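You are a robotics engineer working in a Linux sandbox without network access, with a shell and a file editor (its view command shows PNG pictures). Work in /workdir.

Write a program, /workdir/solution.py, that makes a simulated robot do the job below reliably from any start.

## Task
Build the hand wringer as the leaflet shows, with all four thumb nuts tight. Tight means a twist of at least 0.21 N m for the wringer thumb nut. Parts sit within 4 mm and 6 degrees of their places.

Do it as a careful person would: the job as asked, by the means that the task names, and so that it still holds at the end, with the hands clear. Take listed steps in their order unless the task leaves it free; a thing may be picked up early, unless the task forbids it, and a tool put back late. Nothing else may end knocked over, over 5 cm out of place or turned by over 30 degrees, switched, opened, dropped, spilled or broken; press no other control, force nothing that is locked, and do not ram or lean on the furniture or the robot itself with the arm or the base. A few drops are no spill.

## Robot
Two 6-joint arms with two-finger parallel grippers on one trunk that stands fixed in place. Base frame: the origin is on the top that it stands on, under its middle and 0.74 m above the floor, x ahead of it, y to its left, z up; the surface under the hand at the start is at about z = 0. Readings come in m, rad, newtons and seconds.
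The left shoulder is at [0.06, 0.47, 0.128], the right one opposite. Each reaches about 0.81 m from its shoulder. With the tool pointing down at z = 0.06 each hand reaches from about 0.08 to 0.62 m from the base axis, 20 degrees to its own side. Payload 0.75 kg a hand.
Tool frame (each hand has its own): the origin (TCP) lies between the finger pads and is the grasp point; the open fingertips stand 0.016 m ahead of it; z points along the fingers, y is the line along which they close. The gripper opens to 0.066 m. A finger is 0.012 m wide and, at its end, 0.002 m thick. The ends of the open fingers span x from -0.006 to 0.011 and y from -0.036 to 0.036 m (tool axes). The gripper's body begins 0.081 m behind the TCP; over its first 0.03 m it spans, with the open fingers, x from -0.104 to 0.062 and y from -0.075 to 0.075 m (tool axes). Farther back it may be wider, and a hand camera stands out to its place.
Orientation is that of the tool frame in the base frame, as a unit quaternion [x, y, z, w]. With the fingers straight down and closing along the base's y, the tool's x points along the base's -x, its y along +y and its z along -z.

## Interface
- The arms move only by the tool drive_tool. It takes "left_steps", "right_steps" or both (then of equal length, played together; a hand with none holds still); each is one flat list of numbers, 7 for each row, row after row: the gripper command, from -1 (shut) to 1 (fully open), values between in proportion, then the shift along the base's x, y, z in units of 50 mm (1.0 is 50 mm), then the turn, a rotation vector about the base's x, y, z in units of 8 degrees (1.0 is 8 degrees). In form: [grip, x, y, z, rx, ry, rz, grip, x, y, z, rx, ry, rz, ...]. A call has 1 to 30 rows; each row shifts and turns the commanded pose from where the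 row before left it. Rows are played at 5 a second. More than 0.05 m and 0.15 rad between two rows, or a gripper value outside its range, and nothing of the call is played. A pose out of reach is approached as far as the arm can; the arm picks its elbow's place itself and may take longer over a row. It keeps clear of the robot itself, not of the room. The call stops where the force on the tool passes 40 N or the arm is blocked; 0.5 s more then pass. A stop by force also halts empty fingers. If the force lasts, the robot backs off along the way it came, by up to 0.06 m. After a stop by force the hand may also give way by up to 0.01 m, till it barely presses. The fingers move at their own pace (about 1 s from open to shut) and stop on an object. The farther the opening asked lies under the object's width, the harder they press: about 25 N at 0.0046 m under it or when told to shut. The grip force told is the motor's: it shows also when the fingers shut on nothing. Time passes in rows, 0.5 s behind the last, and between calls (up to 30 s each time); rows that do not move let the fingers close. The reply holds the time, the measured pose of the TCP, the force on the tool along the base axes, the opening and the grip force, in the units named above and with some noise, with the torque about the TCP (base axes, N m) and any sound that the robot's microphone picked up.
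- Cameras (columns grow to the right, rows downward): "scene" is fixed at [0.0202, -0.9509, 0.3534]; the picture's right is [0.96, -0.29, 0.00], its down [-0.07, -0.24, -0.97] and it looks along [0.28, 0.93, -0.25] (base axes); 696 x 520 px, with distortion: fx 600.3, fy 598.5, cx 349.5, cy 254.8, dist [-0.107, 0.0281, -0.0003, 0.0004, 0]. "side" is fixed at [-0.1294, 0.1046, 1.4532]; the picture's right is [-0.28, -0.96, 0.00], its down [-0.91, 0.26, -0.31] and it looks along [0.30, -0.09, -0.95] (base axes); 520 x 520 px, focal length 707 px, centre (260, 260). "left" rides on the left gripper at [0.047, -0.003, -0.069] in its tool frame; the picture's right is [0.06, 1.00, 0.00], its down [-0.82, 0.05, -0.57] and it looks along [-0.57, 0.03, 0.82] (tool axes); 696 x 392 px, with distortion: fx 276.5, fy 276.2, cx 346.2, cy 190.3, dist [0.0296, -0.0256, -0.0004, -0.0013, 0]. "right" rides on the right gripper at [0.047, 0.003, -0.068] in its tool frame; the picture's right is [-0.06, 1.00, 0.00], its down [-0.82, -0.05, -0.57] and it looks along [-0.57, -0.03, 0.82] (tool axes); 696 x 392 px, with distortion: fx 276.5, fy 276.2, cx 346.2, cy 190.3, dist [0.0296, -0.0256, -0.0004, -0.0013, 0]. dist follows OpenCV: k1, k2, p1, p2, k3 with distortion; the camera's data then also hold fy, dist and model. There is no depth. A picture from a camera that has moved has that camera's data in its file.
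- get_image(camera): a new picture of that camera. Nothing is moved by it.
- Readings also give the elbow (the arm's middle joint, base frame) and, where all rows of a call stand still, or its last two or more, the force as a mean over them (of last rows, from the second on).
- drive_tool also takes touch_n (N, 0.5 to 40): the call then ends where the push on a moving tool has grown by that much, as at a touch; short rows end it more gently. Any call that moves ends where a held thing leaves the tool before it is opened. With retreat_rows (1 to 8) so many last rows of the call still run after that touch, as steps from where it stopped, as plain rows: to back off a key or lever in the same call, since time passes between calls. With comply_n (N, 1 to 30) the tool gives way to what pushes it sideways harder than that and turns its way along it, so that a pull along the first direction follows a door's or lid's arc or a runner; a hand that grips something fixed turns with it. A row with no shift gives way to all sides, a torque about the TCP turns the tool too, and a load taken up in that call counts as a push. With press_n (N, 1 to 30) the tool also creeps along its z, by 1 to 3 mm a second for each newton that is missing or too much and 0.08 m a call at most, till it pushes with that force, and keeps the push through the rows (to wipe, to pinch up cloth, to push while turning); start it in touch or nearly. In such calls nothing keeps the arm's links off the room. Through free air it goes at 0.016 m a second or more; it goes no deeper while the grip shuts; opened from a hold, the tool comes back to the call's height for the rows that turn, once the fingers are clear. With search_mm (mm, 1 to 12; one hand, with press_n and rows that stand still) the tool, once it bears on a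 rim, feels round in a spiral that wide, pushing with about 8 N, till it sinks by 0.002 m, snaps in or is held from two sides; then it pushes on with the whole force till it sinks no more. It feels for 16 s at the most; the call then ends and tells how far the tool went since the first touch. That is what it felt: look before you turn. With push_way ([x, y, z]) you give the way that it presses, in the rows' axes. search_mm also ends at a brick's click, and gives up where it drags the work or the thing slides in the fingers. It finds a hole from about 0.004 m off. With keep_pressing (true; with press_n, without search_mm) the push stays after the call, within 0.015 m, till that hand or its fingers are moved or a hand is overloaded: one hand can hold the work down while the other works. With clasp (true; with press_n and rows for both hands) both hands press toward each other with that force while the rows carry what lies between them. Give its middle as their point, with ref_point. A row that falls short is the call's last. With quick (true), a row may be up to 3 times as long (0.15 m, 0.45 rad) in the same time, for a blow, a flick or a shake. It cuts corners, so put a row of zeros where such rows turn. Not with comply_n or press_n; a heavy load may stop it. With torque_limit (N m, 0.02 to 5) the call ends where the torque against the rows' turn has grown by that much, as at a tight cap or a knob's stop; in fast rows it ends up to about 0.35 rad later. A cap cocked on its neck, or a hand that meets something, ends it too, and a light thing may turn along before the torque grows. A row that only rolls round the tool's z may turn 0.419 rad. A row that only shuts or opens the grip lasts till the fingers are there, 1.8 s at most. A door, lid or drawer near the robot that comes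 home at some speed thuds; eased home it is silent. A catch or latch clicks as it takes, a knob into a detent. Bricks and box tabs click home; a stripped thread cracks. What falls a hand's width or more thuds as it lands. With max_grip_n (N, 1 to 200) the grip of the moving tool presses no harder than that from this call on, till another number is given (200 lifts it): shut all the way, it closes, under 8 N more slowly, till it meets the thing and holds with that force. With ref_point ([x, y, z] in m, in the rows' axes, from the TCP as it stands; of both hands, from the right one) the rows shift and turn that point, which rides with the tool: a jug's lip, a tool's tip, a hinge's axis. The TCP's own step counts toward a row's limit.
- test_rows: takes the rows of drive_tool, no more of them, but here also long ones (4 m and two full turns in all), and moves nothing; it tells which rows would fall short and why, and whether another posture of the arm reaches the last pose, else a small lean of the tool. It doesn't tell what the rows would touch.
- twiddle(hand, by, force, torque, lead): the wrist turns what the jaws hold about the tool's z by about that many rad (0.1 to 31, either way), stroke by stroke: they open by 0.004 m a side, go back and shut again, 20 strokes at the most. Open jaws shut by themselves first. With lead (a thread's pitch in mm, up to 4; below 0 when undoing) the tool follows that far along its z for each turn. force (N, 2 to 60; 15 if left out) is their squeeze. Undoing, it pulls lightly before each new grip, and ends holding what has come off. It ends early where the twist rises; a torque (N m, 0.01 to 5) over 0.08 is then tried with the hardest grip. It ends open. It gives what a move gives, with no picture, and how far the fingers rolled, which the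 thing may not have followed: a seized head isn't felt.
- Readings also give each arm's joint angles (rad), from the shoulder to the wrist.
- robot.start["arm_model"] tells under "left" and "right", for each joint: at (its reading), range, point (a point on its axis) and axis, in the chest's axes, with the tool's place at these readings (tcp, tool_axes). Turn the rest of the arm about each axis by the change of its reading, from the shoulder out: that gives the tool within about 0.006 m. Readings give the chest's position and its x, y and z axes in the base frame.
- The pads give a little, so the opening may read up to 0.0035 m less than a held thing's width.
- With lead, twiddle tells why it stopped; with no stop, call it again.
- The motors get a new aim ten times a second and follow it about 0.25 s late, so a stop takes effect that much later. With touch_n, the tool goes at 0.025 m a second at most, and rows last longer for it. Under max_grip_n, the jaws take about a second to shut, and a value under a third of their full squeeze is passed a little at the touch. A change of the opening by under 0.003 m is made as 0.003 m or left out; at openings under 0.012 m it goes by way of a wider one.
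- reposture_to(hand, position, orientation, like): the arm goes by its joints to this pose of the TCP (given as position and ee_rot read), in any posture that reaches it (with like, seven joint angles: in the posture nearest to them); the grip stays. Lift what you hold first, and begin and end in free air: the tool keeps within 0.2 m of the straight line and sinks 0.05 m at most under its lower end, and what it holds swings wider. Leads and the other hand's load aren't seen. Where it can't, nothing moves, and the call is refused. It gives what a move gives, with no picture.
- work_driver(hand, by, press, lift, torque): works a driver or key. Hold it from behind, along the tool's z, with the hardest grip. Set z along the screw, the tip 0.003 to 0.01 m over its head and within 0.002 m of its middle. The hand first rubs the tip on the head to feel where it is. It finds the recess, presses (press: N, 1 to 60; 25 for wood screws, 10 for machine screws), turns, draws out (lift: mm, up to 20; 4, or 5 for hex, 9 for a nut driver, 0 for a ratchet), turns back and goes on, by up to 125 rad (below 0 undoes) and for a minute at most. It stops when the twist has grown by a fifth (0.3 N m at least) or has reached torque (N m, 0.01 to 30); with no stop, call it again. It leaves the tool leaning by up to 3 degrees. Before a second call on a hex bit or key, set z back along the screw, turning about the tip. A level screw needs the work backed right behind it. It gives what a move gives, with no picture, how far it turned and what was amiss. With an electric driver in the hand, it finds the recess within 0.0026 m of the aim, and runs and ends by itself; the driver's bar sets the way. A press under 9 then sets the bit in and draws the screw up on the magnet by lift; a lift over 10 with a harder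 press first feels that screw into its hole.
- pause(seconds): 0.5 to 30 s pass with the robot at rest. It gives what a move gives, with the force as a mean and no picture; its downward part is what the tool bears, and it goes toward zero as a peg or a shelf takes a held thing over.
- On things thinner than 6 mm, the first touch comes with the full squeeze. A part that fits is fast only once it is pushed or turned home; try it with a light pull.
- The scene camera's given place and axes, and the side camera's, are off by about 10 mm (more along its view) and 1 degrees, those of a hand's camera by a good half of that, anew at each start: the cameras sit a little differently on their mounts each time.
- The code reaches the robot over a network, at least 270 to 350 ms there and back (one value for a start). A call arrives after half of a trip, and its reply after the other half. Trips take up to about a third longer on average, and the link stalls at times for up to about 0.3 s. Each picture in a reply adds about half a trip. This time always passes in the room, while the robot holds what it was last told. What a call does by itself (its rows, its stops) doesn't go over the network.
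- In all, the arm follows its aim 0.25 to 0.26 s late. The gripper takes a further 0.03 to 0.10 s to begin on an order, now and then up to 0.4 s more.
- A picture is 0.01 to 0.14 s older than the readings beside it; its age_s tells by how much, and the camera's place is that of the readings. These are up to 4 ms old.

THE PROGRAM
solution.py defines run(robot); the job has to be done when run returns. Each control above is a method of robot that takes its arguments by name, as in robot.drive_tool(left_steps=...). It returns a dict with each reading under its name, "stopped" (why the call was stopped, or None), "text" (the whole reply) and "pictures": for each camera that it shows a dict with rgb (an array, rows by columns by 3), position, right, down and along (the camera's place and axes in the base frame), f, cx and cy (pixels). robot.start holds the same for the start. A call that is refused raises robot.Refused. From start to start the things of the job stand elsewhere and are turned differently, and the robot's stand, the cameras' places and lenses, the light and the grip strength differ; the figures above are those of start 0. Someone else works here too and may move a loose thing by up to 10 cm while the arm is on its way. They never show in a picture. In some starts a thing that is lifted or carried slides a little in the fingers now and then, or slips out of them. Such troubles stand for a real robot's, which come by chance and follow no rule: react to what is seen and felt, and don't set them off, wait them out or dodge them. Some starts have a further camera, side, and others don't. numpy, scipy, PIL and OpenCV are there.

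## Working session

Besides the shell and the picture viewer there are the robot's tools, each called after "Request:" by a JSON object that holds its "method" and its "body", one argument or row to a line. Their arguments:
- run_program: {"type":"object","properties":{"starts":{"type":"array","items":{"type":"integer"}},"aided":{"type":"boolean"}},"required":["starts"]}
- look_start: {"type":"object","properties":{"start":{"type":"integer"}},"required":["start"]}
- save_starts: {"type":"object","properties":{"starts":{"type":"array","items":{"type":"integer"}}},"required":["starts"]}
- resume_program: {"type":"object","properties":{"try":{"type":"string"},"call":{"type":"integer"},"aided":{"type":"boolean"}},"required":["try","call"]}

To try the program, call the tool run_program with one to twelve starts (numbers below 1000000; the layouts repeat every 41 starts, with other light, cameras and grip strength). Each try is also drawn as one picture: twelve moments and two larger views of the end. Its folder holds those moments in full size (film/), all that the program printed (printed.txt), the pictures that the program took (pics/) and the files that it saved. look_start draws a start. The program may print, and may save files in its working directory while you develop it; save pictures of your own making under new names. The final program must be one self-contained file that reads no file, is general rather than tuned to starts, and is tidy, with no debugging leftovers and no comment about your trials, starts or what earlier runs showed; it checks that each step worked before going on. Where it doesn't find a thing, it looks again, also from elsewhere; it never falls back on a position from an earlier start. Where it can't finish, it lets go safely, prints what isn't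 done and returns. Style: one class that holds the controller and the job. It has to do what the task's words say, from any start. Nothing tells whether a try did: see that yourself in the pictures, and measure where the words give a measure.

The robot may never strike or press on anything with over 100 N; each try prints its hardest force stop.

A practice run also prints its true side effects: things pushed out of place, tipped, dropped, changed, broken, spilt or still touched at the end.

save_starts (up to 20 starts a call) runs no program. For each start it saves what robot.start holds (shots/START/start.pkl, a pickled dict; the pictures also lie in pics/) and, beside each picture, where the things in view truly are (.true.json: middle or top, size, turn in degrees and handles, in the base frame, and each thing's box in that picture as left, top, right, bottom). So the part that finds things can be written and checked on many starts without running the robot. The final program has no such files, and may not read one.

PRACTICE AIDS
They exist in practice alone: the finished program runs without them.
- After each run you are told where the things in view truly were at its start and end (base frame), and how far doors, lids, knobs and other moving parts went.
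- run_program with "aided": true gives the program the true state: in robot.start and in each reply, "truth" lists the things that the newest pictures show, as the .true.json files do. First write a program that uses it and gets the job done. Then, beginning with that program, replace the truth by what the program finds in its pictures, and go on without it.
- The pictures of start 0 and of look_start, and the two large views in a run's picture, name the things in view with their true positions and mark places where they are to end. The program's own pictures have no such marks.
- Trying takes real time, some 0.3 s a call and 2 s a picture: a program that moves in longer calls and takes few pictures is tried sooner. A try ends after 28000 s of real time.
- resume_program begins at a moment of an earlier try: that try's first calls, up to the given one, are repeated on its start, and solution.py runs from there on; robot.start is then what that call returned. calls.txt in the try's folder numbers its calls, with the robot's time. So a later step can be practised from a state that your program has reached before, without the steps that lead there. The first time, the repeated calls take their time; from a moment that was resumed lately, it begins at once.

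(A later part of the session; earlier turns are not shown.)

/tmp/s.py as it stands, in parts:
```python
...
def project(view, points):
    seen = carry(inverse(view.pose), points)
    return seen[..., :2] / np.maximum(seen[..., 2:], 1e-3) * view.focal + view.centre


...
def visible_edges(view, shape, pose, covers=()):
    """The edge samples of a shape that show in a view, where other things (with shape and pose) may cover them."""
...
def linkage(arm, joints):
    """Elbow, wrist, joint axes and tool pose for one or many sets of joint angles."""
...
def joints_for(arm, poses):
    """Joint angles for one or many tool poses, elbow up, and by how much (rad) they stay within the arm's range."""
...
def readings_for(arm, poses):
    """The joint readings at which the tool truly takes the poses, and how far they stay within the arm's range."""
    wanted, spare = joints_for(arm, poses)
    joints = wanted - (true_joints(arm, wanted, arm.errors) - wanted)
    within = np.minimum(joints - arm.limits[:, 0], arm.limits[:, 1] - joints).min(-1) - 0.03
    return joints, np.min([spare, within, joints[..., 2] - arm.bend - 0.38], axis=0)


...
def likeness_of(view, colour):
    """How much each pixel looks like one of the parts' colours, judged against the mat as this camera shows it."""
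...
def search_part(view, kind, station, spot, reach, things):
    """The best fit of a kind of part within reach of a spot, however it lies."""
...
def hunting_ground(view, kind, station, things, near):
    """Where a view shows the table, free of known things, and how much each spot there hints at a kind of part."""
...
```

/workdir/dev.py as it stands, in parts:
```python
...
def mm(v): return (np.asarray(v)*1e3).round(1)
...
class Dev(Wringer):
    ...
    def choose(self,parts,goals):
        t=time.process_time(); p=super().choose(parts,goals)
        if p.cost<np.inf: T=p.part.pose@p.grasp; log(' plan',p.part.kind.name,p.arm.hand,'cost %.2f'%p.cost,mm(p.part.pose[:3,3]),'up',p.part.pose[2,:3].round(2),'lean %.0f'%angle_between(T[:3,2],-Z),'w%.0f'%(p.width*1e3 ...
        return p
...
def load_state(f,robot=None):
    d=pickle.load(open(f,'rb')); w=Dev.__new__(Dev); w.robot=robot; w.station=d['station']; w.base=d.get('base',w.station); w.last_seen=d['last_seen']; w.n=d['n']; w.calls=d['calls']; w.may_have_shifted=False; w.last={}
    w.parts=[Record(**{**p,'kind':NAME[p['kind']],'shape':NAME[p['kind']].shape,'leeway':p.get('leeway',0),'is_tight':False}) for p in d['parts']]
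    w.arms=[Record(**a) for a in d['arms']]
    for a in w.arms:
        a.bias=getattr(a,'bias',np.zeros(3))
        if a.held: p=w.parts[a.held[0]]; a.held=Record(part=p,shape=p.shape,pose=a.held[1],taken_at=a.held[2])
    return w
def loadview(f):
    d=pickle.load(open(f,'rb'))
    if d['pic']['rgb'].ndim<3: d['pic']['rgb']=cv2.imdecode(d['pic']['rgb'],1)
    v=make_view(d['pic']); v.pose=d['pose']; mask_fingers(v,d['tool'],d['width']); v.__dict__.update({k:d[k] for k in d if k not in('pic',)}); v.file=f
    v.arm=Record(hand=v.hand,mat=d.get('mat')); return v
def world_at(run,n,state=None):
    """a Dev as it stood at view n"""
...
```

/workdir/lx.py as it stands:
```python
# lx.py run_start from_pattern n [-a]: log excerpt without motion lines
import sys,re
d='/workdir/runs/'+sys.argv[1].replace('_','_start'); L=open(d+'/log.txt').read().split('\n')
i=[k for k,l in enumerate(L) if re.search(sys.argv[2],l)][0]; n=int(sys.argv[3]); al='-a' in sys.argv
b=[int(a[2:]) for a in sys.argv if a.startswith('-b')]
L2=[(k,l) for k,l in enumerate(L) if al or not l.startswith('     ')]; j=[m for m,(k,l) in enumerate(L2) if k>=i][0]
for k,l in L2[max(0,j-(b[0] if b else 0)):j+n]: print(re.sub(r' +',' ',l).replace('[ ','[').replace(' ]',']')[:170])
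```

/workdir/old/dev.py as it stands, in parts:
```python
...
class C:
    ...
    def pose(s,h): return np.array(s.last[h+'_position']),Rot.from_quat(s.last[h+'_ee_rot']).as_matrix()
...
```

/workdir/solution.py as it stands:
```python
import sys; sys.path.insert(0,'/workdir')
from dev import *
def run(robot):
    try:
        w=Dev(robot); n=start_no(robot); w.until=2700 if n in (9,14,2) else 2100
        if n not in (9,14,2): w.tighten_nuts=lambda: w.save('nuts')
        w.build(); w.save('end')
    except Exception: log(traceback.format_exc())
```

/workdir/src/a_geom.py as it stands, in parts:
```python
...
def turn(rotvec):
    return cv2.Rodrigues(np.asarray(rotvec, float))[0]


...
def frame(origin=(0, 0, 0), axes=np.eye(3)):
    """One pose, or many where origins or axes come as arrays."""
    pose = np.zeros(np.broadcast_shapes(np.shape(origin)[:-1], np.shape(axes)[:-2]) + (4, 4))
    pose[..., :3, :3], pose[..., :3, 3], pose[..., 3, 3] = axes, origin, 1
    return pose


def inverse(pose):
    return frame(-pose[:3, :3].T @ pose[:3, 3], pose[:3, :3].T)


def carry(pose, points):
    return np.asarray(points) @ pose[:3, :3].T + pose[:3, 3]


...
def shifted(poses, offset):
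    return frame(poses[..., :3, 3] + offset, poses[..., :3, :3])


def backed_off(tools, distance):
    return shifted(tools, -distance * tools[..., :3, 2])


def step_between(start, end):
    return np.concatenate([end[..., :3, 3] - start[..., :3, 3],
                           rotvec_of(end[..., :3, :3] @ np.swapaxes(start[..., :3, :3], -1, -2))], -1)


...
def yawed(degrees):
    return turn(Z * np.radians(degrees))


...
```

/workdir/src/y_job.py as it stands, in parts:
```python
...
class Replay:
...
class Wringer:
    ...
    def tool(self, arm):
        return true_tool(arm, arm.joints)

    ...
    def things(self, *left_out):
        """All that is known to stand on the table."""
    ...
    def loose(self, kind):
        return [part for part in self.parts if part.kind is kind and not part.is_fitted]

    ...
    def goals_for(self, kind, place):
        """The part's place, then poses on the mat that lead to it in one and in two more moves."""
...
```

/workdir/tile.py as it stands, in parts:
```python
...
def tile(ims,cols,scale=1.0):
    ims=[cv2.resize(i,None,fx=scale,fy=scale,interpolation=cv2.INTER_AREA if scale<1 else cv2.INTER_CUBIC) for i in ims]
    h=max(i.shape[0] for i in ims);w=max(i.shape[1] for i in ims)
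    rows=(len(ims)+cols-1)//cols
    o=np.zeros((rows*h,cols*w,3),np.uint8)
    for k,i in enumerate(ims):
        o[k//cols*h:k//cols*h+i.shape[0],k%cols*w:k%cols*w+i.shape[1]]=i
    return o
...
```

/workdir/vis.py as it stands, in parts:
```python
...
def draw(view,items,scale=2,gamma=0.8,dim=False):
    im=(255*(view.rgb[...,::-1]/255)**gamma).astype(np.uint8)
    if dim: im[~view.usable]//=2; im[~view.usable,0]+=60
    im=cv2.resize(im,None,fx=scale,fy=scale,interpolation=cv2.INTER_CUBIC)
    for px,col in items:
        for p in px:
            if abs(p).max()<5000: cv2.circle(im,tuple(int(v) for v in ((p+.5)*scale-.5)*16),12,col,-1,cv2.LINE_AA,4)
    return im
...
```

```bash
cd /workdir && cat src/b_shape.py src/g_search.py
```

```text
# ---------------------------------------------------------------- shapes made of boxes and cylinders

def inside(shape, points):
    hit = np.zeros(len(points), bool)
    for low, high in shape.boxes:
        hit |= np.all((points > low) & (points < high), axis=1)
    for centre, axis, radius, half in shape.cylinders:
        offset = points - centre
        hit |= (abs(offset[:, axis]) < half) & ((offset ** 2).sum(1) - offset[:, axis] ** 2 < radius ** 2)
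    return hit


def make_shape(boxes=(), cylinders=(), mouths=(), rings=(), spacing=3.0):
    """A solid with sample points on its creases; all measures are given in mm.

    A box is (x0, x1, y0, y1, z0, z1) and a cylinder (centre, axis, radius, length). The mouth of a bore along z, and a
    ring that shows on the surface, are (centre, radius).
    """
    shape = Record(boxes=[np.array(b, float).reshape(3, 2).T * MM for b in boxes],
                   cylinders=[(np.array(c) * MM, a, r * MM, n * MM / 2) for c, a, r, n in cylinders],
                   mouths=[(np.array(c) * MM, r * MM) for c, r in mouths], spacing=spacing * MM)
    eye, samples = np.eye(3), []

    def add_circle(centre, axis, radius, is_hole):
        count = max(16, int(2 * np.pi * radius / shape.spacing * (1.5 if is_hole else 1)))
        angle = (np.arange(count)[:, None] + 0.5) * 2 * np.pi / count
        out = np.cos(angle) * eye[axis - 2] + np.sin(angle) * eye[axis - 1]
        samples.append((centre + radius * out, np.cross(eye[axis], out), out, np.full(count, is_hole)))

    for corners in shape.boxes:
        for axis in range(3):
            length = corners[1, axis] - corners[0, axis]
            count = max(2, int(round(length / shape.spacing)))
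            for i, j in np.ndindex(2, 2):
                points = np.empty((count, 3))
                points[:, axis] = corners[0, axis] + length * (np.arange(count) + 0.5) / count
                points[:, axis - 2], points[:, axis - 1] = corners[i, axis - 2], corners[j, axis - 1]
                samples.append((points, np.tile(eye[axis], (count, 1)), np.tile(eye[axis - 1], (count, 1)),
                                np.zeros(count, bool)))
    for centre, axis, radius, half in shape.cylinders:
        for side in (-1, 1):
            add_circle(centre + side * half * eye[axis], axis, radius, False)
    for centre, radius in (*mouths, *rings):
        add_circle(np.array(centre) * MM, 2, radius * MM, True)
    points, along, across, is_hole = (np.concatenate(part) for part in zip(*samples))
    solid = sum(inside(shape, points + 0.1 * MM * (i * across + j * np.cross(along, across))).astype(int)
                for i in (-1, 1) for j in (-1, 1))
    keep = is_hole | (solid % 2 == 1)
    shape.points, shape.along = points[keep], along[keep]
    shape.low, shape.high, shape.hulls = points.min(0), points.max(0), hull_points(shape)
    shape.corners = np.concatenate(shape.hulls)
    return shape


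def radius_of(shape):
    return np.linalg.norm(shape.high - shape.low) / 2


def blocked(shape, points, eye, grow=-0.15 * MM):
    """Which sight lines from the points to the eye pass through the shape (all in the shape's frame)."""
    ray = eye - points
    ray = np.where(abs(ray) < 1e-9, 1e-9, ray)
    hit = np.zeros(len(points), bool)
    for low, high in shape.boxes:
        a, b = (low - grow - points) / ray, (high + grow - points) / ray
        hit |= np.maximum(np.minimum(a, b).max(1), 0) < np.minimum(np.maximum(a, b).min(1), 1)
    for centre, axis, radius, half in shape.cylinders:
        offset, flat = points - centre, [axis - 2, axis - 1]
        a, b = (-half - grow - offset[:, axis]) / ray[:, axis], (half + grow - offset[:, axis]) / ray[:, axis]
        square = (ray[:, flat] ** 2).sum(1)
        middle = -(ray[:, flat] * offset[:, flat]).sum(1) / square
        spread = middle ** 2 - ((offset[:, flat] ** 2).sum(1) - (radius + grow) ** 2) / square
        root = np.sqrt(np.maximum(spread, 0))
        enter = np.maximum(np.maximum(np.minimum(a, b), middle - root), 0)
        hit |= (spread > 0) & (enter < np.minimum(np.minimum(np.maximum(a, b), middle + root), 1))
    for centre, radius in shape.mouths:
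        offset, share = (points - centre)[:, :2], (centre[2] - points[:, 2:]) / ray[:, 2:]
        hit &= ~((share[:, 0] > 0.01) & ((offset ** 2).sum(1) < 1.01 * radius ** 2)
                 & (((offset + share * ray[:, :2]) ** 2).sum(1) < 0.9 * radius ** 2))
    return hit


def edge_samples(shape, eye):
    """Creases and cylinder outlines as seen from the eye: points and directions."""
    points, along = [shape.points], [shape.along]
    for centre, axis, radius, half in shape.cylinders:
        direction = np.eye(3)[axis]
        toward = (eye - centre) * (1 - direction)
        cosine = min(1.0, radius / max(np.linalg.norm(toward), 1e-9))
        count = max(2, int(round(2 * half / shape.spacing)))
        line = centre + direction * half * (2 * (np.arange(count)[:, None] + 0.5) / count - 1)
        for side in (-1, 1):
            out = cosine * unit(toward) + side * np.sqrt(1 - cosine ** 2) * np.cross(direction, unit(toward))
            points.append(line + radius * out)
            along.append(np.tile(direction, (count, 1)))
    return np.concatenate(points), np.concatenate(along)


def distance_to(shape, points):
    """The distance of points from the shape's surface; negative inside."""
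    def combined(gaps):
        return np.linalg.norm(np.maximum(gaps, 0), axis=-1) + np.minimum(gaps.max(-1), 0)

    found = [combined(np.maximum(low - points, points - high)) for low, high in shape.boxes]
    for centre, axis, radius, half in shape.cylinders:
        offset = points - centre
        found.append(combined(np.stack([np.hypot(offset[..., axis - 2], offset[..., axis - 1]) - radius,
                                        abs(offset[..., axis]) - half], -1)))
    return np.min(found, axis=0)


def hull_points(shape):
    """For each box and cylinder of a shape, points that span it."""
    angle = np.arange(16)[:, None] * np.pi / 8
    hulls = [np.array([corners[pick, range(3)] for pick in np.ndindex(2, 2, 2)]) for corners in shape.boxes]
    for centre, axis, radius, half in shape.cylinders:
        ring = centre + radius * (np.cos(angle) * np.eye(3)[axis - 2] + np.sin(angle) * np.eye(3)[axis - 1])
        hulls.append(np.r_[ring - half * np.eye(3)[axis], ring + half * np.eye(3)[axis]])
    return hulls


def surface_points(shape, spacing):
    """Points spread over the whole surface of a shape."""
    def spread(low, high):
        return np.linspace(low, high, int(np.ceil((high - low) / spacing)) + 1)

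    found = []
    for low, high in shape.boxes:
        grid = np.stack(np.meshgrid(*map(spread, low, high)), -1).reshape(-1, 3)
        found.append(grid[np.any((grid == low) | (grid == high), axis=1)])
    for centre, axis, radius, half in shape.cylinders:
        rings = [(radius, level) for level in spread(-half, half)]
        for size, level in rings + [(size, end) for size in spread(0, radius)[:-1] for end in (-half, half)]:
            angle = np.linspace(0, 2 * np.pi, int(7 * size / spacing) + 4, endpoint=False)[:, None]
            found.append(centre + np.roll(np.c_[0 * angle + level, size * np.cos(angle), size * np.sin(angle)], axis, 1))
    points = np.concatenate(found)
    return points[distance_to(shape, points) > -0.1 * MM]


# ---------------------------------------------------------------- searching a picture for a shape

def edge_field(view):
    """How marked an edge runs through each pixel, as a vector at twice the edge's angle."""
    if not hasattr(view, 'field'):
        smooth = cv2.GaussianBlur(view.rgb, (0, 0), 0.8)
        across, down = (cv2.Sobel(smooth, cv2.CV_32F, *order, scale=0.125) for order in ((1, 0), (0, 1)))
        level = contrast(across, smooth)[0], contrast(down, smooth)[0]
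        rising, falling = (contrast((across + sign * down) * np.float32(0.5 ** 0.5), smooth)[0] for sign in (1, -1))
        field = np.dstack([level[0] ** 2 - level[1] ** 2, rising ** 2 - falling ** 2])
        field *= (view.usable / (level[0] ** 2 + level[1] ** 2 + 0.035 ** 2))[..., None]
        view.field = cv2.GaussianBlur(field, (0, 0), 1.2)
    return view.field


def match_shape(view, shape, pose, likeness, reach):
    """Slides a shape over the picture by up to reach (m): its best level shift and how well colour and edges agree."""
    corners = project(view, carry(pose, np.concatenate(shape.hulls)))
    depth = (pose[:3, 3] - view.pose[:3, 3]) @ view.pose[:3, 2]
    slide = int(reach * view.focal[0] / max(depth, 0.05)) + 1
    bounds = np.array(view.usable.shape[::-1])
    corner = np.maximum(corners.min(0) - 5, -slide).astype(int)
    size = np.minimum(corners.max(0) + 6, bounds + slide).astype(int) - corner
    if depth < 0.03 or size.min() < 4:
        return pose, -1.0
    body = silhouette(view, shape, pose, corner, tuple(size))
    rim = cv2.dilate(body, np.ones((7, 7))) - body
    template = np.zeros(body.shape + (3,), np.float32)
    template[..., 0] = body / max(body.sum(), 1) - rim / max(rim.sum(), 1)
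    eye = carry(inverse(pose), view.pose[:3, 3])
    points, along = edge_samples(shape, eye)
    facing = ~blocked(shape, points, eye)
    pixels = project(view, carry(pose, points[facing]))
    run = (project(view, carry(pose, points[facing] + along[facing] * 0.1 * MM)) - pixels) @ (1, 1j)
    column, row = np.round(pixels - corner).astype(int).T
    within = (column >= 0) & (column < size[0]) & (row >= 0) & (row < size[1])
    doubled = (-run ** 2 / (abs(run) + 1e-9) / (abs(run).sum() + 1e-9))[within]
    np.add.at(template, (row[within], column[within]), np.c_[0 * doubled.real, doubled.real, doubled.imag] * 1.5)
    window = np.zeros((size[1] + 2 * slide, size[0] + 2 * slide, 3), np.float32)
    low, high = np.maximum(corner - slide, 0), np.minimum(corner + size + slide, bounds)
    source = np.s_[low[1]:high[1], low[0]:high[0]]
    low, high = low - corner + slide, high - corner + slide
    window[low[1]:high[1], low[0]:high[0]] = np.dstack([likeness[source], edge_field(view)[source]])
    _, score, _, place = cv2.minMaxLoc(cv2.matchTemplate(window, template, cv2.TM_CCORR))
    middle = point_at_height(view, project(view, pose[:3, 3]) + place - slide, pose[2, 3])
    return frame(middle, pose[:3, :3]), score


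def likeliest(view, shape, poses, nominal, covers, count):
    """Those of many poses near a nominal one whose edges agree best with the picture, no two of them alike."""
    edges, small = visible_edges(view, shape, nominal, covers), halved(view)
    placed = np.einsum('mij,nj->mni', poses[:, :3, :3], edges.points) + poses[:, None, :3, 3]
    pixels = project(small, placed)
    doubled = (edges.normals @ (1, 1j)) ** 2 * edges.weights
    scores = (sample(edge_field(small), pixels) * np.c_[doubled.real, doubled.imag]).sum((1, 2))
    found = []
    for _ in range(count if len(edges.points) else 0):
        found.append(scores.argmax())
        scores[np.linalg.norm(pixels - pixels[found[-1]], axis=2).mean(1) < 4] = -np.inf
    return poses[found]
```

```bash
cd /workdir && python lx.py 018_18 'STATE cal' 70 | cut -c1-140
```

```text
STATE cal call 24 t 50 cpu 26
 found drive roller [335.1 285.5 50.3] up [0. -0. 1.]
 found pressure roller [255.4 287.8 50.] up [-0. 0. 1.]
 found yoke [457.2 276.9 18.8] up [0. -0. 1.]
 found drip pan [232.9 -12.9 18.3] up [-0. 0. 1.]
 found rubber buffer [453.5 -240.8 18.7] up [0. -0. 1.]
 found rubber buffer [201. -334.9 18.7] up [0. 0. 1.]
 found rubber buffer [363.9 -296.1 18.7] up [0. 0. 1.]
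 found rubber buffer [493.9 -269.5 18.6] up [-0. 0. 1.]
 found thumb nut [294.8 -356.1 18.3] up [0.21 -0.07 0.97]
 found thumb nut [225.1 -420.9 16.5] up [-0. -0. 1.]
 found thumb nut [394.8 -196.6 16.4] up [0. -0. 1.]
 found thumb nut [410.9 -487.9 7.4] up [-0. 0. 1.]
 found short bearing block [496.7 -433. 18.9] up [0. -0. 1.]
 found short bearing block [515.1 -328.1 18.8] up [-0. -0. 1.]
 found tall bearing block [159.4 -268.9 9.9] up [-0. 1. -0.]
STATE drip0 call 128 t 316 cpu 80
 plan drip pan right cost 1.94 [232.1 -13.2 18.8] up [0. 0. 1.] lean 8 w3 cpu 2.8
 examine v60 drip pan True 0.75 [-0.4 -0.1 0.4] [0.1 0. -0.1]
 confirm v61 drip pan True 0.42 [0. 0. 0.] [0. 0. 0.]
 grip v62r 0.46 share 0.43 [0. -0.1 0.1] [-0.1 0.3 -0.2] T[-4. 1.7 -1.2] t0
 grip v63r 0.54 share 0.43 [-0. 0.1 -0.4] [-0.3 -0.3 -0.1] T[-4.5 3.5 -1.6] t0
 aim v63 [1.5 0.4 0.] [0.1 0.4 0.] lean 8 off [-23.8 15.1 -0.3]
 entry [0.2 -0.2 0.2] [-0.1 -0. -0.]
 grip v64r 0.55 share 0.42 [0. 0.1 -0.3] [-0.2 0.1 0.1] T[-4.9 5. -1.8] t0
 grip v65r 0.58 share 0.41 same T[-3.9 5.8 -0.9] t0
 lowered True [-1.5 -1. 2.4] [-0. 0.5 0.2]
 inplace v66 True 0.54 share 0.92 [-0.4 0.1 0.8] [0.2 -0.5 0.2] T[-4.3 5.4 -0.1] t0
 examine v98 thumb nut False 0.19 [0. 0. 0.] [0. 0. 0.]
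 examine v99 thumb nut True 0.97 [-0.8 -0.4 0.1] [-0. 0. -0.]
 found thumb nut [294.7 -354.5 16.6] up [-0. -0. 1.]
STATE drive0 call 259 t 614 cpu 130
 plan drive roller left cost 1.45 [335.1 285.5 50.3] up [0. -0. 1.] lean 15 w40 cpu 0.1
 examine v116 drive roller True 0.71 [-0.7 2.2 0.9] [-0.6 0. -0.2]
 confirm v117 drive roller True 0.40 [0. 0. 0.] [0. 0. 0.]
 grip v118l 0.67 share 0.64 [0. -0.1 0.2] [0. 0.2 0.] T[-7.3 2.8 -1.4] t11
 grip v119l 0.68 share 0.64 same T[-4.1 4.4 -0.3] t41
 aim v119 [-0.1 0.7 -0.2] [0.1 0.1 0.] lean 33 off [-1. -3. -0.8]
 entry [0.4 -0.4 1.7] [-0.2 -0.1 0.4]
 grip v120l 0.70 share 0.52 [0. -0. -0.1] [0. 0.2 0.1] T[-4.6 3. 0.2] t41
 lowered True [0.7 -0.5 0.8] [0. 0. -0.]
 inplace v121 True 0.58 share 0.85 [0.4 -0.3 0.3] [-0.2 0. 0.] T[-3.2 3.4 -0.2] t34
STATE tall0 call 285 t 674 cpu 132
 plan tall bearing block right cost 10.84 [159.4 -268.9 9.9] up [-0. 1. -0.] lean 30 w41 cpu 2.3
 examine v170 tall bearing block True 0.83 [-0.8 0.5 0.9] [-0. 0. 0.2]
 grip v171r 0.83 share 0.91 [-0.1 -0.5 0.1] [0.3 0. -0.5] T[-1. 0.7 -1.1] t90
 relay to [277.3 -3.2 49.] up [1. 0. -0.] lean 60
 grip v172r 0.85 share 0.91 [-0.1 0.1 0.1] [-0.4 0.1 -0.2] T[-4.3 2.4 -0.7] t90
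 examine v173 tall bearing block True 1.00 [0.1 0.6 0.7] [-0.3 -0.1 0.3]
 plan tall bearing block left cost 7.18 [275.3 -1.6 48.9] up [1. -0. 0.] lean 30 w20 cpu 4.2
 examine v222 tall bearing block True 0.87 [0.8 0.5 -0.2] [-0. 0.1 0.2]
 grip v223l 0.87 share 0.81 [0.3 -0.2 -0.] [-0.6 -0.4 -0.2] T[-5. 1.7 0.7] t90
 relay to [238. 87.1 29.3] up [0. 0. -1.] lean 59
 grip v224l 0.90 share 0.81 [0.2 0. -0.1] [-0. -0.2 0.] T[-6.1 0.4 0.2] t1
 examine v225 tall bearing block True 1.01 [0.4 -0. -1.1] [0. 0.3 0.3]
 examine v266 tall bearing block False 0.23 [0. 0. 0.] [0. 0. 0.]
 plan tall bearing block left cost 1.34 [238.3 88.3 29.2] up [0. 0. -1.] lean 15 w20 cpu 0.4
 examine v275 tall bearing block True 0.86 [0.2 -0.9 -0.2] [-0. -0. -0.2]
 grip v276l 0.76 share 0.65 [-0. -0.1 -0.] [-0.7 -1.4 0.] T[-4.9 1.6 0.3] t0
 grip v277l 0.74 share 0.60 [0.1 0.1 0.1] [0.1 0.6 0.2] T[-5.8 4.4 -0.3] t2
 aim v277 [0.9 -0.4 1.1] [0.3 -0.2 0.1] lean 16 off [0.5 -26.3 -0.1]
 entry [0.1 0. -0.4] [-0.3 -0.3 -0.1]
 grip v278l 0.75 share 0.60 [0. -0. -0.] [0.1 0.1 0.2] T[-6.6 4. 0.] t1
 entered True [0.2 0.8 1.9] [0. -0.1 -0.3] calls 2
 grip v279l 0.73 share 0.57 [0.2 -0.1 -0.2] [0.3 0.2 -0.3] T[-6. 3.4 -0.] t0
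 lowered True [0.6 0.4 -0.4] [0.3 -0. 0.8]
 inplace v280 True 0.78 share 0.71 [-0.1 -0. 0.3] [0. 0.1 0.7] T[-4.1 4. -0.3] t0
STATE tall1 call 661 t 1537 cpu 289
 found tall bearing block [153.3 -131.8 10.] up [-0. 1. -0.]
 plan tall bearing block left cost 10.60 [153.3 -131.8 10.] up [-0. 1. -0.] lean 38 w41 cpu 2.7
```

```bash
cd /workdir && cat > w4.py <<'E'
from dev import *
import sys
P=np.array([.1533,-.1318,.01]); ims=[]
for n in range(12,60):
    v=loadview(f'runs/018_start18/view{n:03d}.pkl'); c=project(v,P)
    if carry(inverse(v.pose),P)[2]>0 and 0<c[0]<696 and 0<c[1]<392 and np.linalg.norm(P-v.pose[:3,3])<.42:
        w,A,v=world_at('018_18',n)
        f=search_part(v,TALL_BLOCK,w.station,P,.02,w.things())
        g=hunting_ground(v,TALL_BLOCK,w.station,w.things(),None); near=np.linalg.norm(g.ground-P,axis=-1)<.04
        print(n,c.round(),'d %.2f'%np.linalg.norm(P-v.pose[:3,3]),'rating %.2f sup %.2f share %.2f'%(f.rating,f.support,f.share),mm(f.pose[:3,3]),'hint %.3f max %.3f'%(g.hints[near].max() if near.any() else -1,g.hints.max()))
        im=draw(v,[(visible_edges(v,TALL_BLOCK.shape,f.pose).pixels,(0,255,0))],1); l=(likeness_of(v,'tan')*255).astype(np.uint8)
        if len(ims)<6: ims.append(np.vstack([im,np.dstack([l]*3)]))
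cv2.imwrite('/tmp/o.png',cv2.resize(tile(ims,3),None,fx=.8,fy=.8,interpolation=cv2.INTER_AREA))
E
python w4.py
```

```text
15 [547. 125.] d 0.38 rating 0.78 sup 0.80 share 1.00 [ 154.3 -132.3    9.6] hint 0.304 max 0.304
16 [288. 163.] d 0.30 rating 0.46 sup 0.39 share 0.93 [ 179.  -132.    20.3] hint 0.127 max 0.127
17 [193.  95.] d 0.34 rating 0.21 sup 0.26 share 1.00 [ 176.6 -133.9   20.2] hint 0.092 max 0.209
18 [379.  48.] d 0.32 rating 0.42 sup 0.35 share 1.00 [ 178.  -154.1   20.3] hint 0.190 max 0.204
28 [268. 245.] d 0.32 rating 0.53 sup 0.50 share 1.00 [153.8 -99.3  42.1] hint 0.285 max 0.285
29 [216. 181.] d 0.33 rating 0.26 sup 0.26 share 0.53 [ 138.5 -130.6   10. ] hint 0.079 max 0.079
30 [408. 167.] d 0.30 rating 0.34 sup 0.28 share 0.69 [ 174.7 -141.4   20.3] hint 0.145 max 0.283
31 [292.  48.] d 0.32 rating 0.32 sup 0.29 share 1.00 [ 178.2 -139.    20.3] hint 0.096 max 0.172
32 [153.   7.] d 0.38 rating 0.28 sup 0.29 share 0.74 [ 178.2 -135.2   19.1] hint 0.128 max 0.176
33 [535.  32.] d 0.36 rating 0.45 sup 0.38 share 0.84 [ 168.  -125.4   40.9] hint 0.219 max 0.250
40 [311.  89.] d 0.31 rating 0.43 sup 0.38 share 1.00 [ 181.6 -138.7   23. ] hint 0.078 max 0.234
41 [170.  17.] d 0.37 rating 0.32 sup 0.38 share 0.80 [ 168.1 -133.7   16.3] hint 0.111 max 0.179
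51 [246.  63.] d 0.34 rating 0.44 sup 0.37 share 1.00 [ 178.2 -132.7   48. ] hint 0.283 max 0.283
52 [351. 193.] d 0.30 rating 0.70 sup 0.74 share 1.00 [ 152.3 -131.2    9.9] hint 0.158 max 0.242
53 [340.  36.] d 0.33 rating 0.41 sup 0.65 share 0.94 [ 151.4 -131.7    9.8] hint 0.083 max 0.209
54 [529.  94.] d 0.35 rating 0.34 sup 0.31 share 1.00 [ 158.2 -115.3   39.8] hint 0.225 max 0.259
```

View /tmp/o.png

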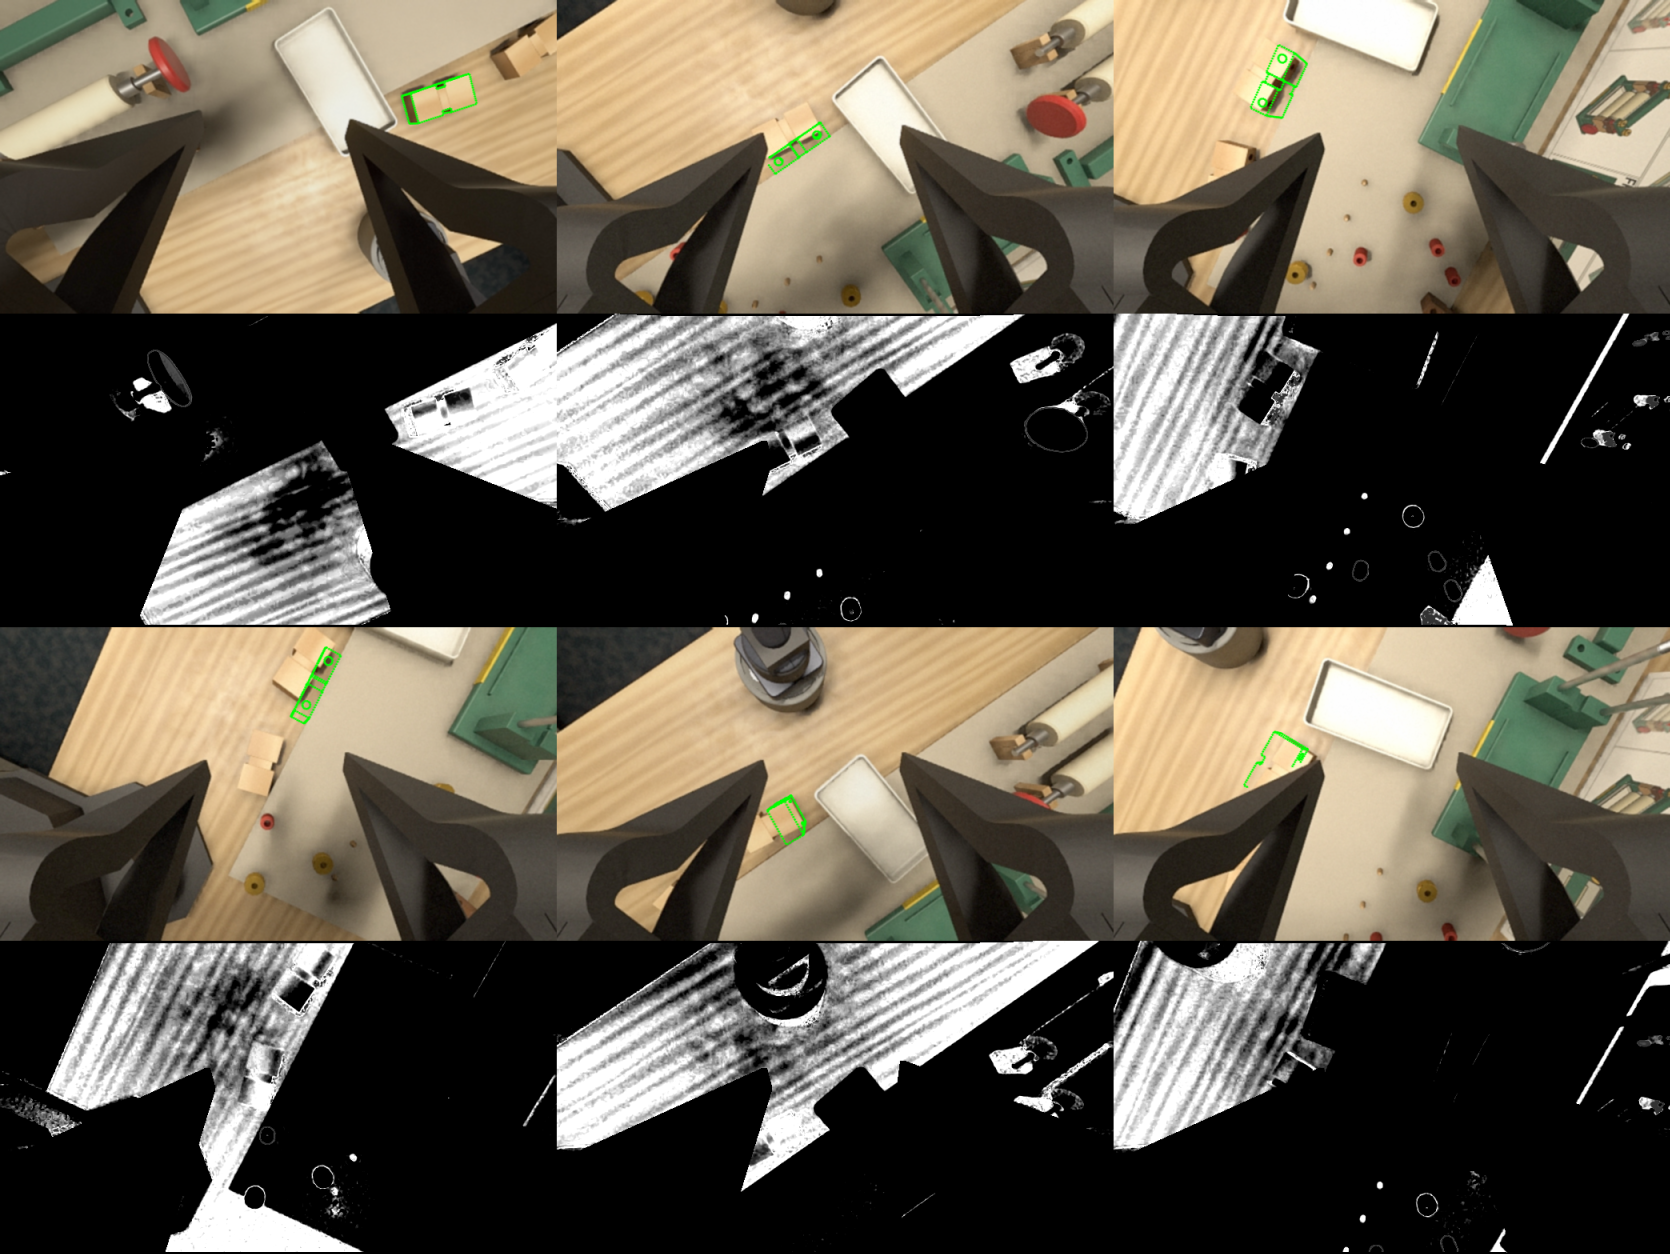

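```bash
cd /workdir && python lx.py 018_19 'STATE thumb3' 16 -a | cut -c1-330; grep -m3 -A1 '!! ' runs/018_start19/log.txt | cut -c1-600; python - <<'E'
from dev import *
w=load_state('runs/018_start19/state_thumb3.pkl'); A=w.arms[1]
part=w.loose(NUT)[0]; print(mm(part.pose[:3,3]))
goals=Replay(w.goals_for(NUT,NUT.places[3])); p=Wringer.choose(w,[part],goals); T=part.pose@p.grasp
for b in (0.05,.03,.012,0):
    j,s=readings_for(A,backed_off(T,b)); L=linkage(A,j); print(b,j.round(2),s.round(3),'elbow',mm(L.elbow),'wrist',mm(L.wrist),mm(L.tool[:3,3]))
print(A.limits,A.shoulder,A.bend)
E
```

```text
STATE thumb3 call 509 t 1199 cpu 98
 plan thumb nut right cost 6.81 [198.5 -443.8 13.4] up [1. 0. 0.] lean 33 w28 cpu 2.2
 r t=1210 #511 n31 err [0.5 0.3 1.1] [0.4 2.3 -5.3 -0.4 7.4 3.7] [2.9 3. -1.7] w39.8 
 view 135 crept [-0. 0.7 -0.1]
 examine v135 thumb nut True 0.75 [-0.4 0. 0.] [0. 0. 0.1]
 !! #513 None ["right hand out of reach, approached as far as the arm can: row 7 (row 7: the arm would meet the robot's body; short by 0.004 m and 0.0 rad)"]
 r t=1213 #513 n7 err [-0.1 0.4 3.5] [2.4 -5.6 -7.6 2.4 19.9 -3.9] [-0.1 1.3 2.4] w39.8 
 r t=1215 #514 n6 err [1. -0.4 1.] [-1.1 -3. -1.7 -4.1 2.6 -0.3] [0.6 1. 2.9] w39.8 
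 !! #515 None ["right hand out of reach, approached as far as the arm can: row 6 (row 6: the arm would meet the robot's body; short by 0.004 m and 0.0 rad)"]
 r t=1217 #515 n6 err [0.4 1.4 4.3] [2.8 -11.2 -9.1 4.9 19.9 -8.9] [0.5 1.1 2.7] w39.8 
 !! #516 None ["right hand out of reach, approached as far as the arm can: row 5 (row 5: the arm would meet the robot's body; short by 0.004 m and 0.0 rad)"]
 r t=1219 #516 n5 err [0. 2. 3.3] [7.5 -12.5 -5. 4.6 12.4 1.6] [1.9 1.7 2.] w39.8 
 !! #517 None ["right hand out of reach, approached as far as the arm can: row 2 (row 2: the arm would meet the robot's body; short by 0.004 m and 0.0 rad)"]
 r t=1220 #517 n4 err [2.5 7.9 13.1] [20.6 -30.5 -35.2 19.8 63.4 -5.8] [0.8 1.5 0.9] w39.8 
 r open 0.0 -> w0.0 f18.3
 SETBACK the fingers did not close on the thumb nut as they should
  !! #367 None ["right hand out of reach, approached as far as the arm can: row 7 (row 7: the arm would meet the robot's body; short by 0.006 m and 0.0 rad)"]
     r t=884 #367 n7 err [-0.4  0.9  6.6] [  1.7 -16.7 -15.3   1.8  37.3  -0.2] [-0.9  1.6  2.8] w30.4 
  !! #368 None ["right hand out of reach, approached as far as the arm can: row 5 (row 5: the arm would meet the robot's body; short by 0.004 m and 0.0 rad)"]
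     r t=885 #368 n5 err [ 0.4 -0.6  6.3] [ -5.5 -23.1 -10.1  -1.4  30.7   4.2] [-0.5 -0.2  2.7] w30.4 
  !! #369 None ["right hand out of reach, approached as far as the arm can: row 5 (row 5: the arm would meet the robot's body; short by 0.006 m and 0.0 rad)"]
     r t=887 #369 n5 err [0.8 0.1 5.2] [  1.9 -12.3 -13.3  -5.7  27.9   1.8] [0.3 1.  1.3] w30.4 
[ 198.5 -443.8   13.4]
0.05 [ 0.68 -0.11  2.42 -0.27  1.38 -0.84] 0.659 elbow [  81.3 -452.8  432.8] wrist [ 253.6 -313.7  230.3] [ 208.4 -416.5   65.1]
0.03 [ 0.66 -0.09  2.47 -0.28  1.3  -0.84] 0.604 elbow [  86.5 -449.5  432.2] wrist [ 249.2 -323.8  213.7] [ 203.9 -426.6   48.5]
0.012 [ 0.64 -0.06  2.52 -0.3   1.23 -0.83] 0.557 elbow [  92.8 -445.7  431.3] wrist [ 245.2 -332.9  198.8] [ 199.9 -435.6   33.6]
0 [ 0.62 -0.04  2.55 -0.31  1.18 -0.82] 0.528 elbow [  98.  -442.7  430.4] wrist [ 242.5 -338.9  188.9] [ 197.3 -441.6   23.7]
[[-3.054  3.054]
 [-1.815  1.222]
 [ 0.035  3.107]
 [-3.054  3.054]
 [-1.833  2.199]
 [-3.054  3.054]] [ 0.06  -0.47   0.128] 0.19600050392721177
```

```bash
cd /workdir && python lx.py 018_25 'STATE pressure0' 26 | cut -c1-130; for s in 13 14 19 25 35 4; do grep -h -B3 'lowered False' runs/018_start$s/log.txt | grep -E 'lowered False' | sed 's/  */ /g' | tr '\n' ';'; echo; done
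```

```text
STATE pressure0 call 215 t 538 cpu 74
 plan pressure roller left cost 1.73 [252.7 235.5 49.7] up [0. 0. 1.] lean 30 w40 cpu 0.2
 examine v64 pressure roller True 0.72 [-0.1 1. -0.] [-0. 0. -0.]
 confirm v65 pressure roller True 0.42 [0. 0. 0.] [0. 0. 0.]
 grip v66l 0.87 share 0.35 [-0.1 -0.2 -2.3] [0.2 0.1 -0.3] T[-4.7 4.6 -0.6] t11
 grip v67l 0.83 share 0.35 [-0. 0. 0.1] [-0. -0.3 0.1] T[-1.2 5.8 -1.1] t3
 aim v67 [0.1 -0. -0.5] [0.1 0. -0.2] lean 33 off [-25.4 -16.3 17.]
 entry [-1.1 0.7 -0.8] [0.1 -0.2 0.]
 grip v68l 0.62 share 0.34 [0. -0.1 -0.3] [0. -0.2 -0.1] T[-2. 5.1 -1.7] t4
 lowered False [2.3 0.3 6.9] [-0.4 -0.9 0.]
 grip v69l 0.83 share 0.34 [0. -0. -0.1] [-0. -0.3 0.1] T[-0.8 6.5 -0.5] t3
 aim v69 [0.1 -0.5 -0.1] [-0. 0.1 -0.1] lean 34 off [-25.8 -15.9 19.2]
 entry [-0.3 -0.5 0.5] [0.1 0.3 0.2]
 grip v70l 0.60 share 0.34 [0. -0. -0.] [-0. -0.1 0.] T[-1.7 4.9 -1.5] t4
 lowered False [1.2 1.1 7.4] [-0.4 -0.8 -0.1]
 grip v71l 0.85 share 0.34 [-0. 0. 0.1] [-0. -0.2 0.] T[-1. 5.9 -0.6] t4
 aim v71 [-0. -0.7 0.] [0. 0.1 -0.1] lean 34 off [-25.5 -14.4 21.4]
 entry [-0.4 1. -0.1] [0.2 0. -0.3]
 grip v72l 0.68 share 0.34 [0. -0. -0.4] [-0.2 -1.7 0.4] T[-2.5 4.9 -1.3] t5
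 lowered False [3. 1.2 8.1] [1.5 -1.4 -0.4]
 SETBACK the pressure roller does not go into its place
 examine v73 pressure roller True 0.70 [1.5 1.1 -4.4] [2.4 -0. 0.2]
NOTE base [0.0.0.][0.0.0.]
 plan pressure roller left cost 1.73 [253.8 236.4 49.7] up [-0. -0. 1.] lean 30 w40 cpu 0.2
 examine v75 pressure roller True 0.76 [1. -1.1 0.7] [-0.6 0. 0.2]
 confirm v76 pressure roller True 0.11 [0. 0. 0.] [0. 0. 0.]
 lowered False [ 0.8 -0.5 6.5] [ 0.3 -0.5 -0.1]; lowered False [1. 0.2 5.1] [ 0.6 -1.4 -0.1]; lowered False [-0.7 1.5 46.2] [-0.4 -0.5 0.1];
 lowered False [ 1. -0.4 6.7] [ 0.6 -0.6 -0.1]; lowered False [-0.3 0.7 47.2] [ 0.6 -0.9 -0.1];
 lowered False [-2.2 3.1 47.6] [ 0.7 -0.4 0.1];
 lowered False [2.3 0.3 6.9] [-0.4 -0.9 0. ]; lowered False [1.2 1.1 7.4] [-0.4 -0.8 -0.1]; lowered False [3. 1.2 8.1] [ 1.5 -1.4 -0.4]; lowered False [ 0.7 -3. 4.7] [-1.3 -0.8 0. ]; lowered False [0.7 0.9 5.7] [ 0.8 -1.3 -0. ]; lowered False [0.3 0.8 5.8] [ 1. -1. 0.1]; lowered False [ 1.9 -0.5 4.1] [-3. -0.5 0.2];
 lowered False [-0.6 0.9 49.3] [ 0.6 -1. 0.1];
 lowered False [ 1.1 0.2 13.4] [-5.3 -0.2 0.2]; lowered False [-0.7 -0.8 4.6] [-1.6 -0.3 -0.3]; lowered False [-0.3 -0.6 4.5] [ 0.7 0.3 -0.1]; lowered False [-0.2 -0.5 3.7] [-0.7 0.2 -0.2]; lowered False [-1.4 1.3 48.8] [-1. -0.8 0.1];
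```

```bash
cd /workdir && grep -h "out of reach" runs/01[5-8]*/log.txt | sed 's/.*(row [0-9]*: //; s/; short.*//' | sort | uniq -c; grep -l "robot's body" runs/0*/log.txt; python - <<'E'
from dev import *
for st,kind in (('thumb3',NUT),('rubber3',BUFFER)):
    w=load_state(f'runs/018_start19/state_{st}.pkl'); A=w.arms[1]
    part=w.loose(kind)[0]; print(mm(part.pose[:3,3]))
    goals=Replay(w.goals_for(kind,kind.places[3])); p=Wringer.choose(w,[part],goals); T=backed_off(part.pose@p.grasp,.014)
    print(T.round(2))
    for nm,q in dict(motor=(-104,0,-120),motor2=(-104,0,-150),cam=(64,0,-80),railA=(0,76,-90),railB=(0,-76,-90),tip=(0,0,16)).items():
        P=carry(T,np.array(q)*MM); print(nm,mm(P),'r %.0f'%(1e3*np.linalg.norm(P[:2]-A.shoulder[:2])))
E
```

```text
     39 the arm would meet the robot's body
runs/018_start19/log.txt
[ 198.5 -443.8   13.4]
[[ 0.15 -0.97 -0.21  0.2 ]
 [-0.86 -0.02 -0.5  -0.43]
 [ 0.48  0.26 -0.84  0.03]
 [ 0.    0.    0.    1.  ]]
motor [ 213.9 -279.3   84.7] r 245
motor2 [ 220.3 -264.1  109.8] r 261
cam [ 230.4 -444.4  132.4] r 172
railA [ 149.6 -385.8  129.5] r 123
railB [ 296.4 -382.5   90.2] r 252
tip [ 200.4 -437.7   21.2] r 144
[ 181.6 -375.7    9.8]
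[[-0.99  0.09 -0.13  0.19]
 [ 0.09  1.    0.01 -0.38]
 [ 0.13  0.   -0.99  0.04]
 [ 0.    0.    0.    1.  ]]
motor [ 306.5 -386.6  142.6] r 260
motor2 [ 310.4 -386.9  172.3] r 264
cam [ 135.4 -371.7  124.9] r 124
railA [ 206.5 -301.6  126.4] r 223
railB [ 193.3 -453.   126.4] r 134
tip [ 186.1 -376.1   21.3] r 157
```

```bash
cd /workdir && cp solution.py /tmp/sol_dev.py && cat > solution.py <<'E'
import sys; sys.path.insert(0,'/workdir')
from dev import *
def run(robot):
    w=Dev(robot); rng=np.random.default_rng(1); out=[]
    while len(out)<260:
        arm=w.arms[int(len(out)%6>0)]
        az=rng.uniform(-.2,1.1)*-arm.side; d=np.array([np.cos(az),np.sin(az),0]); z=rng.choice([.012,.025,.04])
        ax=turn(np.radians(rng.uniform(0,45))*yawed(rng.uniform(0,360))@X)@yawed(rng.uniform(0,360))@np.diag([-1.,1,-1])
        T=[frame(arm.shoulder*(1,1,0)+d*r+z*Z,ax) for r in np.arange(.26,.07,-.01)]
        sp=joints_for(arm,np.array(T))[1]
        if sp[:14].min()<.1: continue
        rows=[step_between(arm.read,shifted(T[0],.1*Z)),np.r_[0,0,-.1,0,0,0]]+[step_between(a,b) for a,b in zip(T,T[1:])]
        steps=[float(v) for row in rows for v in (0.2,*row[:3]/.05,*np.degrees(row[3:])/8)]
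        try: r=robot.test_rows(**{arm.hand+'_steps':steps})['text']
        except robot.Refused as e: r='REF '+str(e)
        out.append((arm.hand,np.array(T),sp,r)); pickle.dump(out,open('probe.pkl','wb'))
E
```

```text
(no output)
```

Request:
{"method": "run_program", "body": {
  "starts": [19]
}}

```text
start 19: the program ran to its end; ended at 98 s after 260 calls; force stops 0; side effects: none; picture: runs/019_start19/film.png
truly, at the start (base frame, m): drip pan middle [0.217, 0.021, 0.018], turned 54.0 degrees; drive roller middle [0.327, 0.277, 0.05], turned -90.0 degrees; pressure roller middle [0.247, 0.29, 0.05], turned -90.0 degrees; tall bearing block middle [0.422, -0.209, 0.029], turned 76.0 degrees; short bearing block middle [0.162, -0.163, 0.01], turned -175.0 degrees; tall bearing block middle [0.492, -0.229, 0.029], turned -173.0 degrees; short bearing block middle [0.49, -0.376, 0.019], turned 85.0 degrees; wringer yoke middle [0.448, 0.28, 0.019], turned -90.0 degrees; rubber buffer middle [0.322, -0.402, 0.019], turned 88.0 degrees; rubber buffer middle [0.426, -0.353, 0.019], turned 3.0 degrees; rubber buffer middle [0.253, -0.407, 0.019], turned 3.0 degrees; rubber buffer middle [0.178, -0.376, 0.01], turned 79.0 degrees; wringer thumb nut middle [0.336, -0.163, 0.017], turned -112.0 degrees; wringer thumb nut middle [0.374, -0.312, 0.017], turned 16.0 degrees; wringer thumb nut middle [0.386, -0.437, 0.013], turned 70.0 degrees; wringer thumb nut middle [0.194, -0.444, 0.014], turned -1.0 degrees
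truly, at the end (base frame, m): drip pan middle [0.217, 0.021, 0.018], turned 54.0 degrees; drive roller middle [0.327, 0.277, 0.05], turned -90.0 degrees; pressure roller middle [0.247, 0.29, 0.05], turned -90.0 degrees; tall bearing block middle [0.422, -0.209, 0.029], turned 76.0 degrees; short bearing block middle [0.162, -0.163, 0.01], turned -175.0 degrees; tall bearing block middle [0.492, -0.229, 0.029], turned -173.0 degrees; short bearing block middle [0.49, -0.376, 0.019], turned 85.0 degrees; wringer yoke middle [0.448, 0.28, 0.019], turned -90.0 degrees; rubber buffer middle [0.322, -0.402, 0.019], turned 88.0 degrees; rubber buffer middle [0.426, -0.353, 0.019], turned 3.0 degrees; rubber buffer middle [0.253, -0.407, 0.019], turned 3.0 degrees; rubber buffer middle [0.178, -0.376, 0.01], turned 79.0 degrees; wringer thumb nut middle [0.336, -0.163, 0.017], turned -112.0 degrees; wringer thumb nut middle [0.374, -0.312, 0.017], turned 16.0 degrees; wringer thumb nut middle [0.386, -0.437, 0.013], turned 70.0 degrees; wringer thumb nut middle [0.194, -0.444, 0.014], turned -1.0 degrees
```

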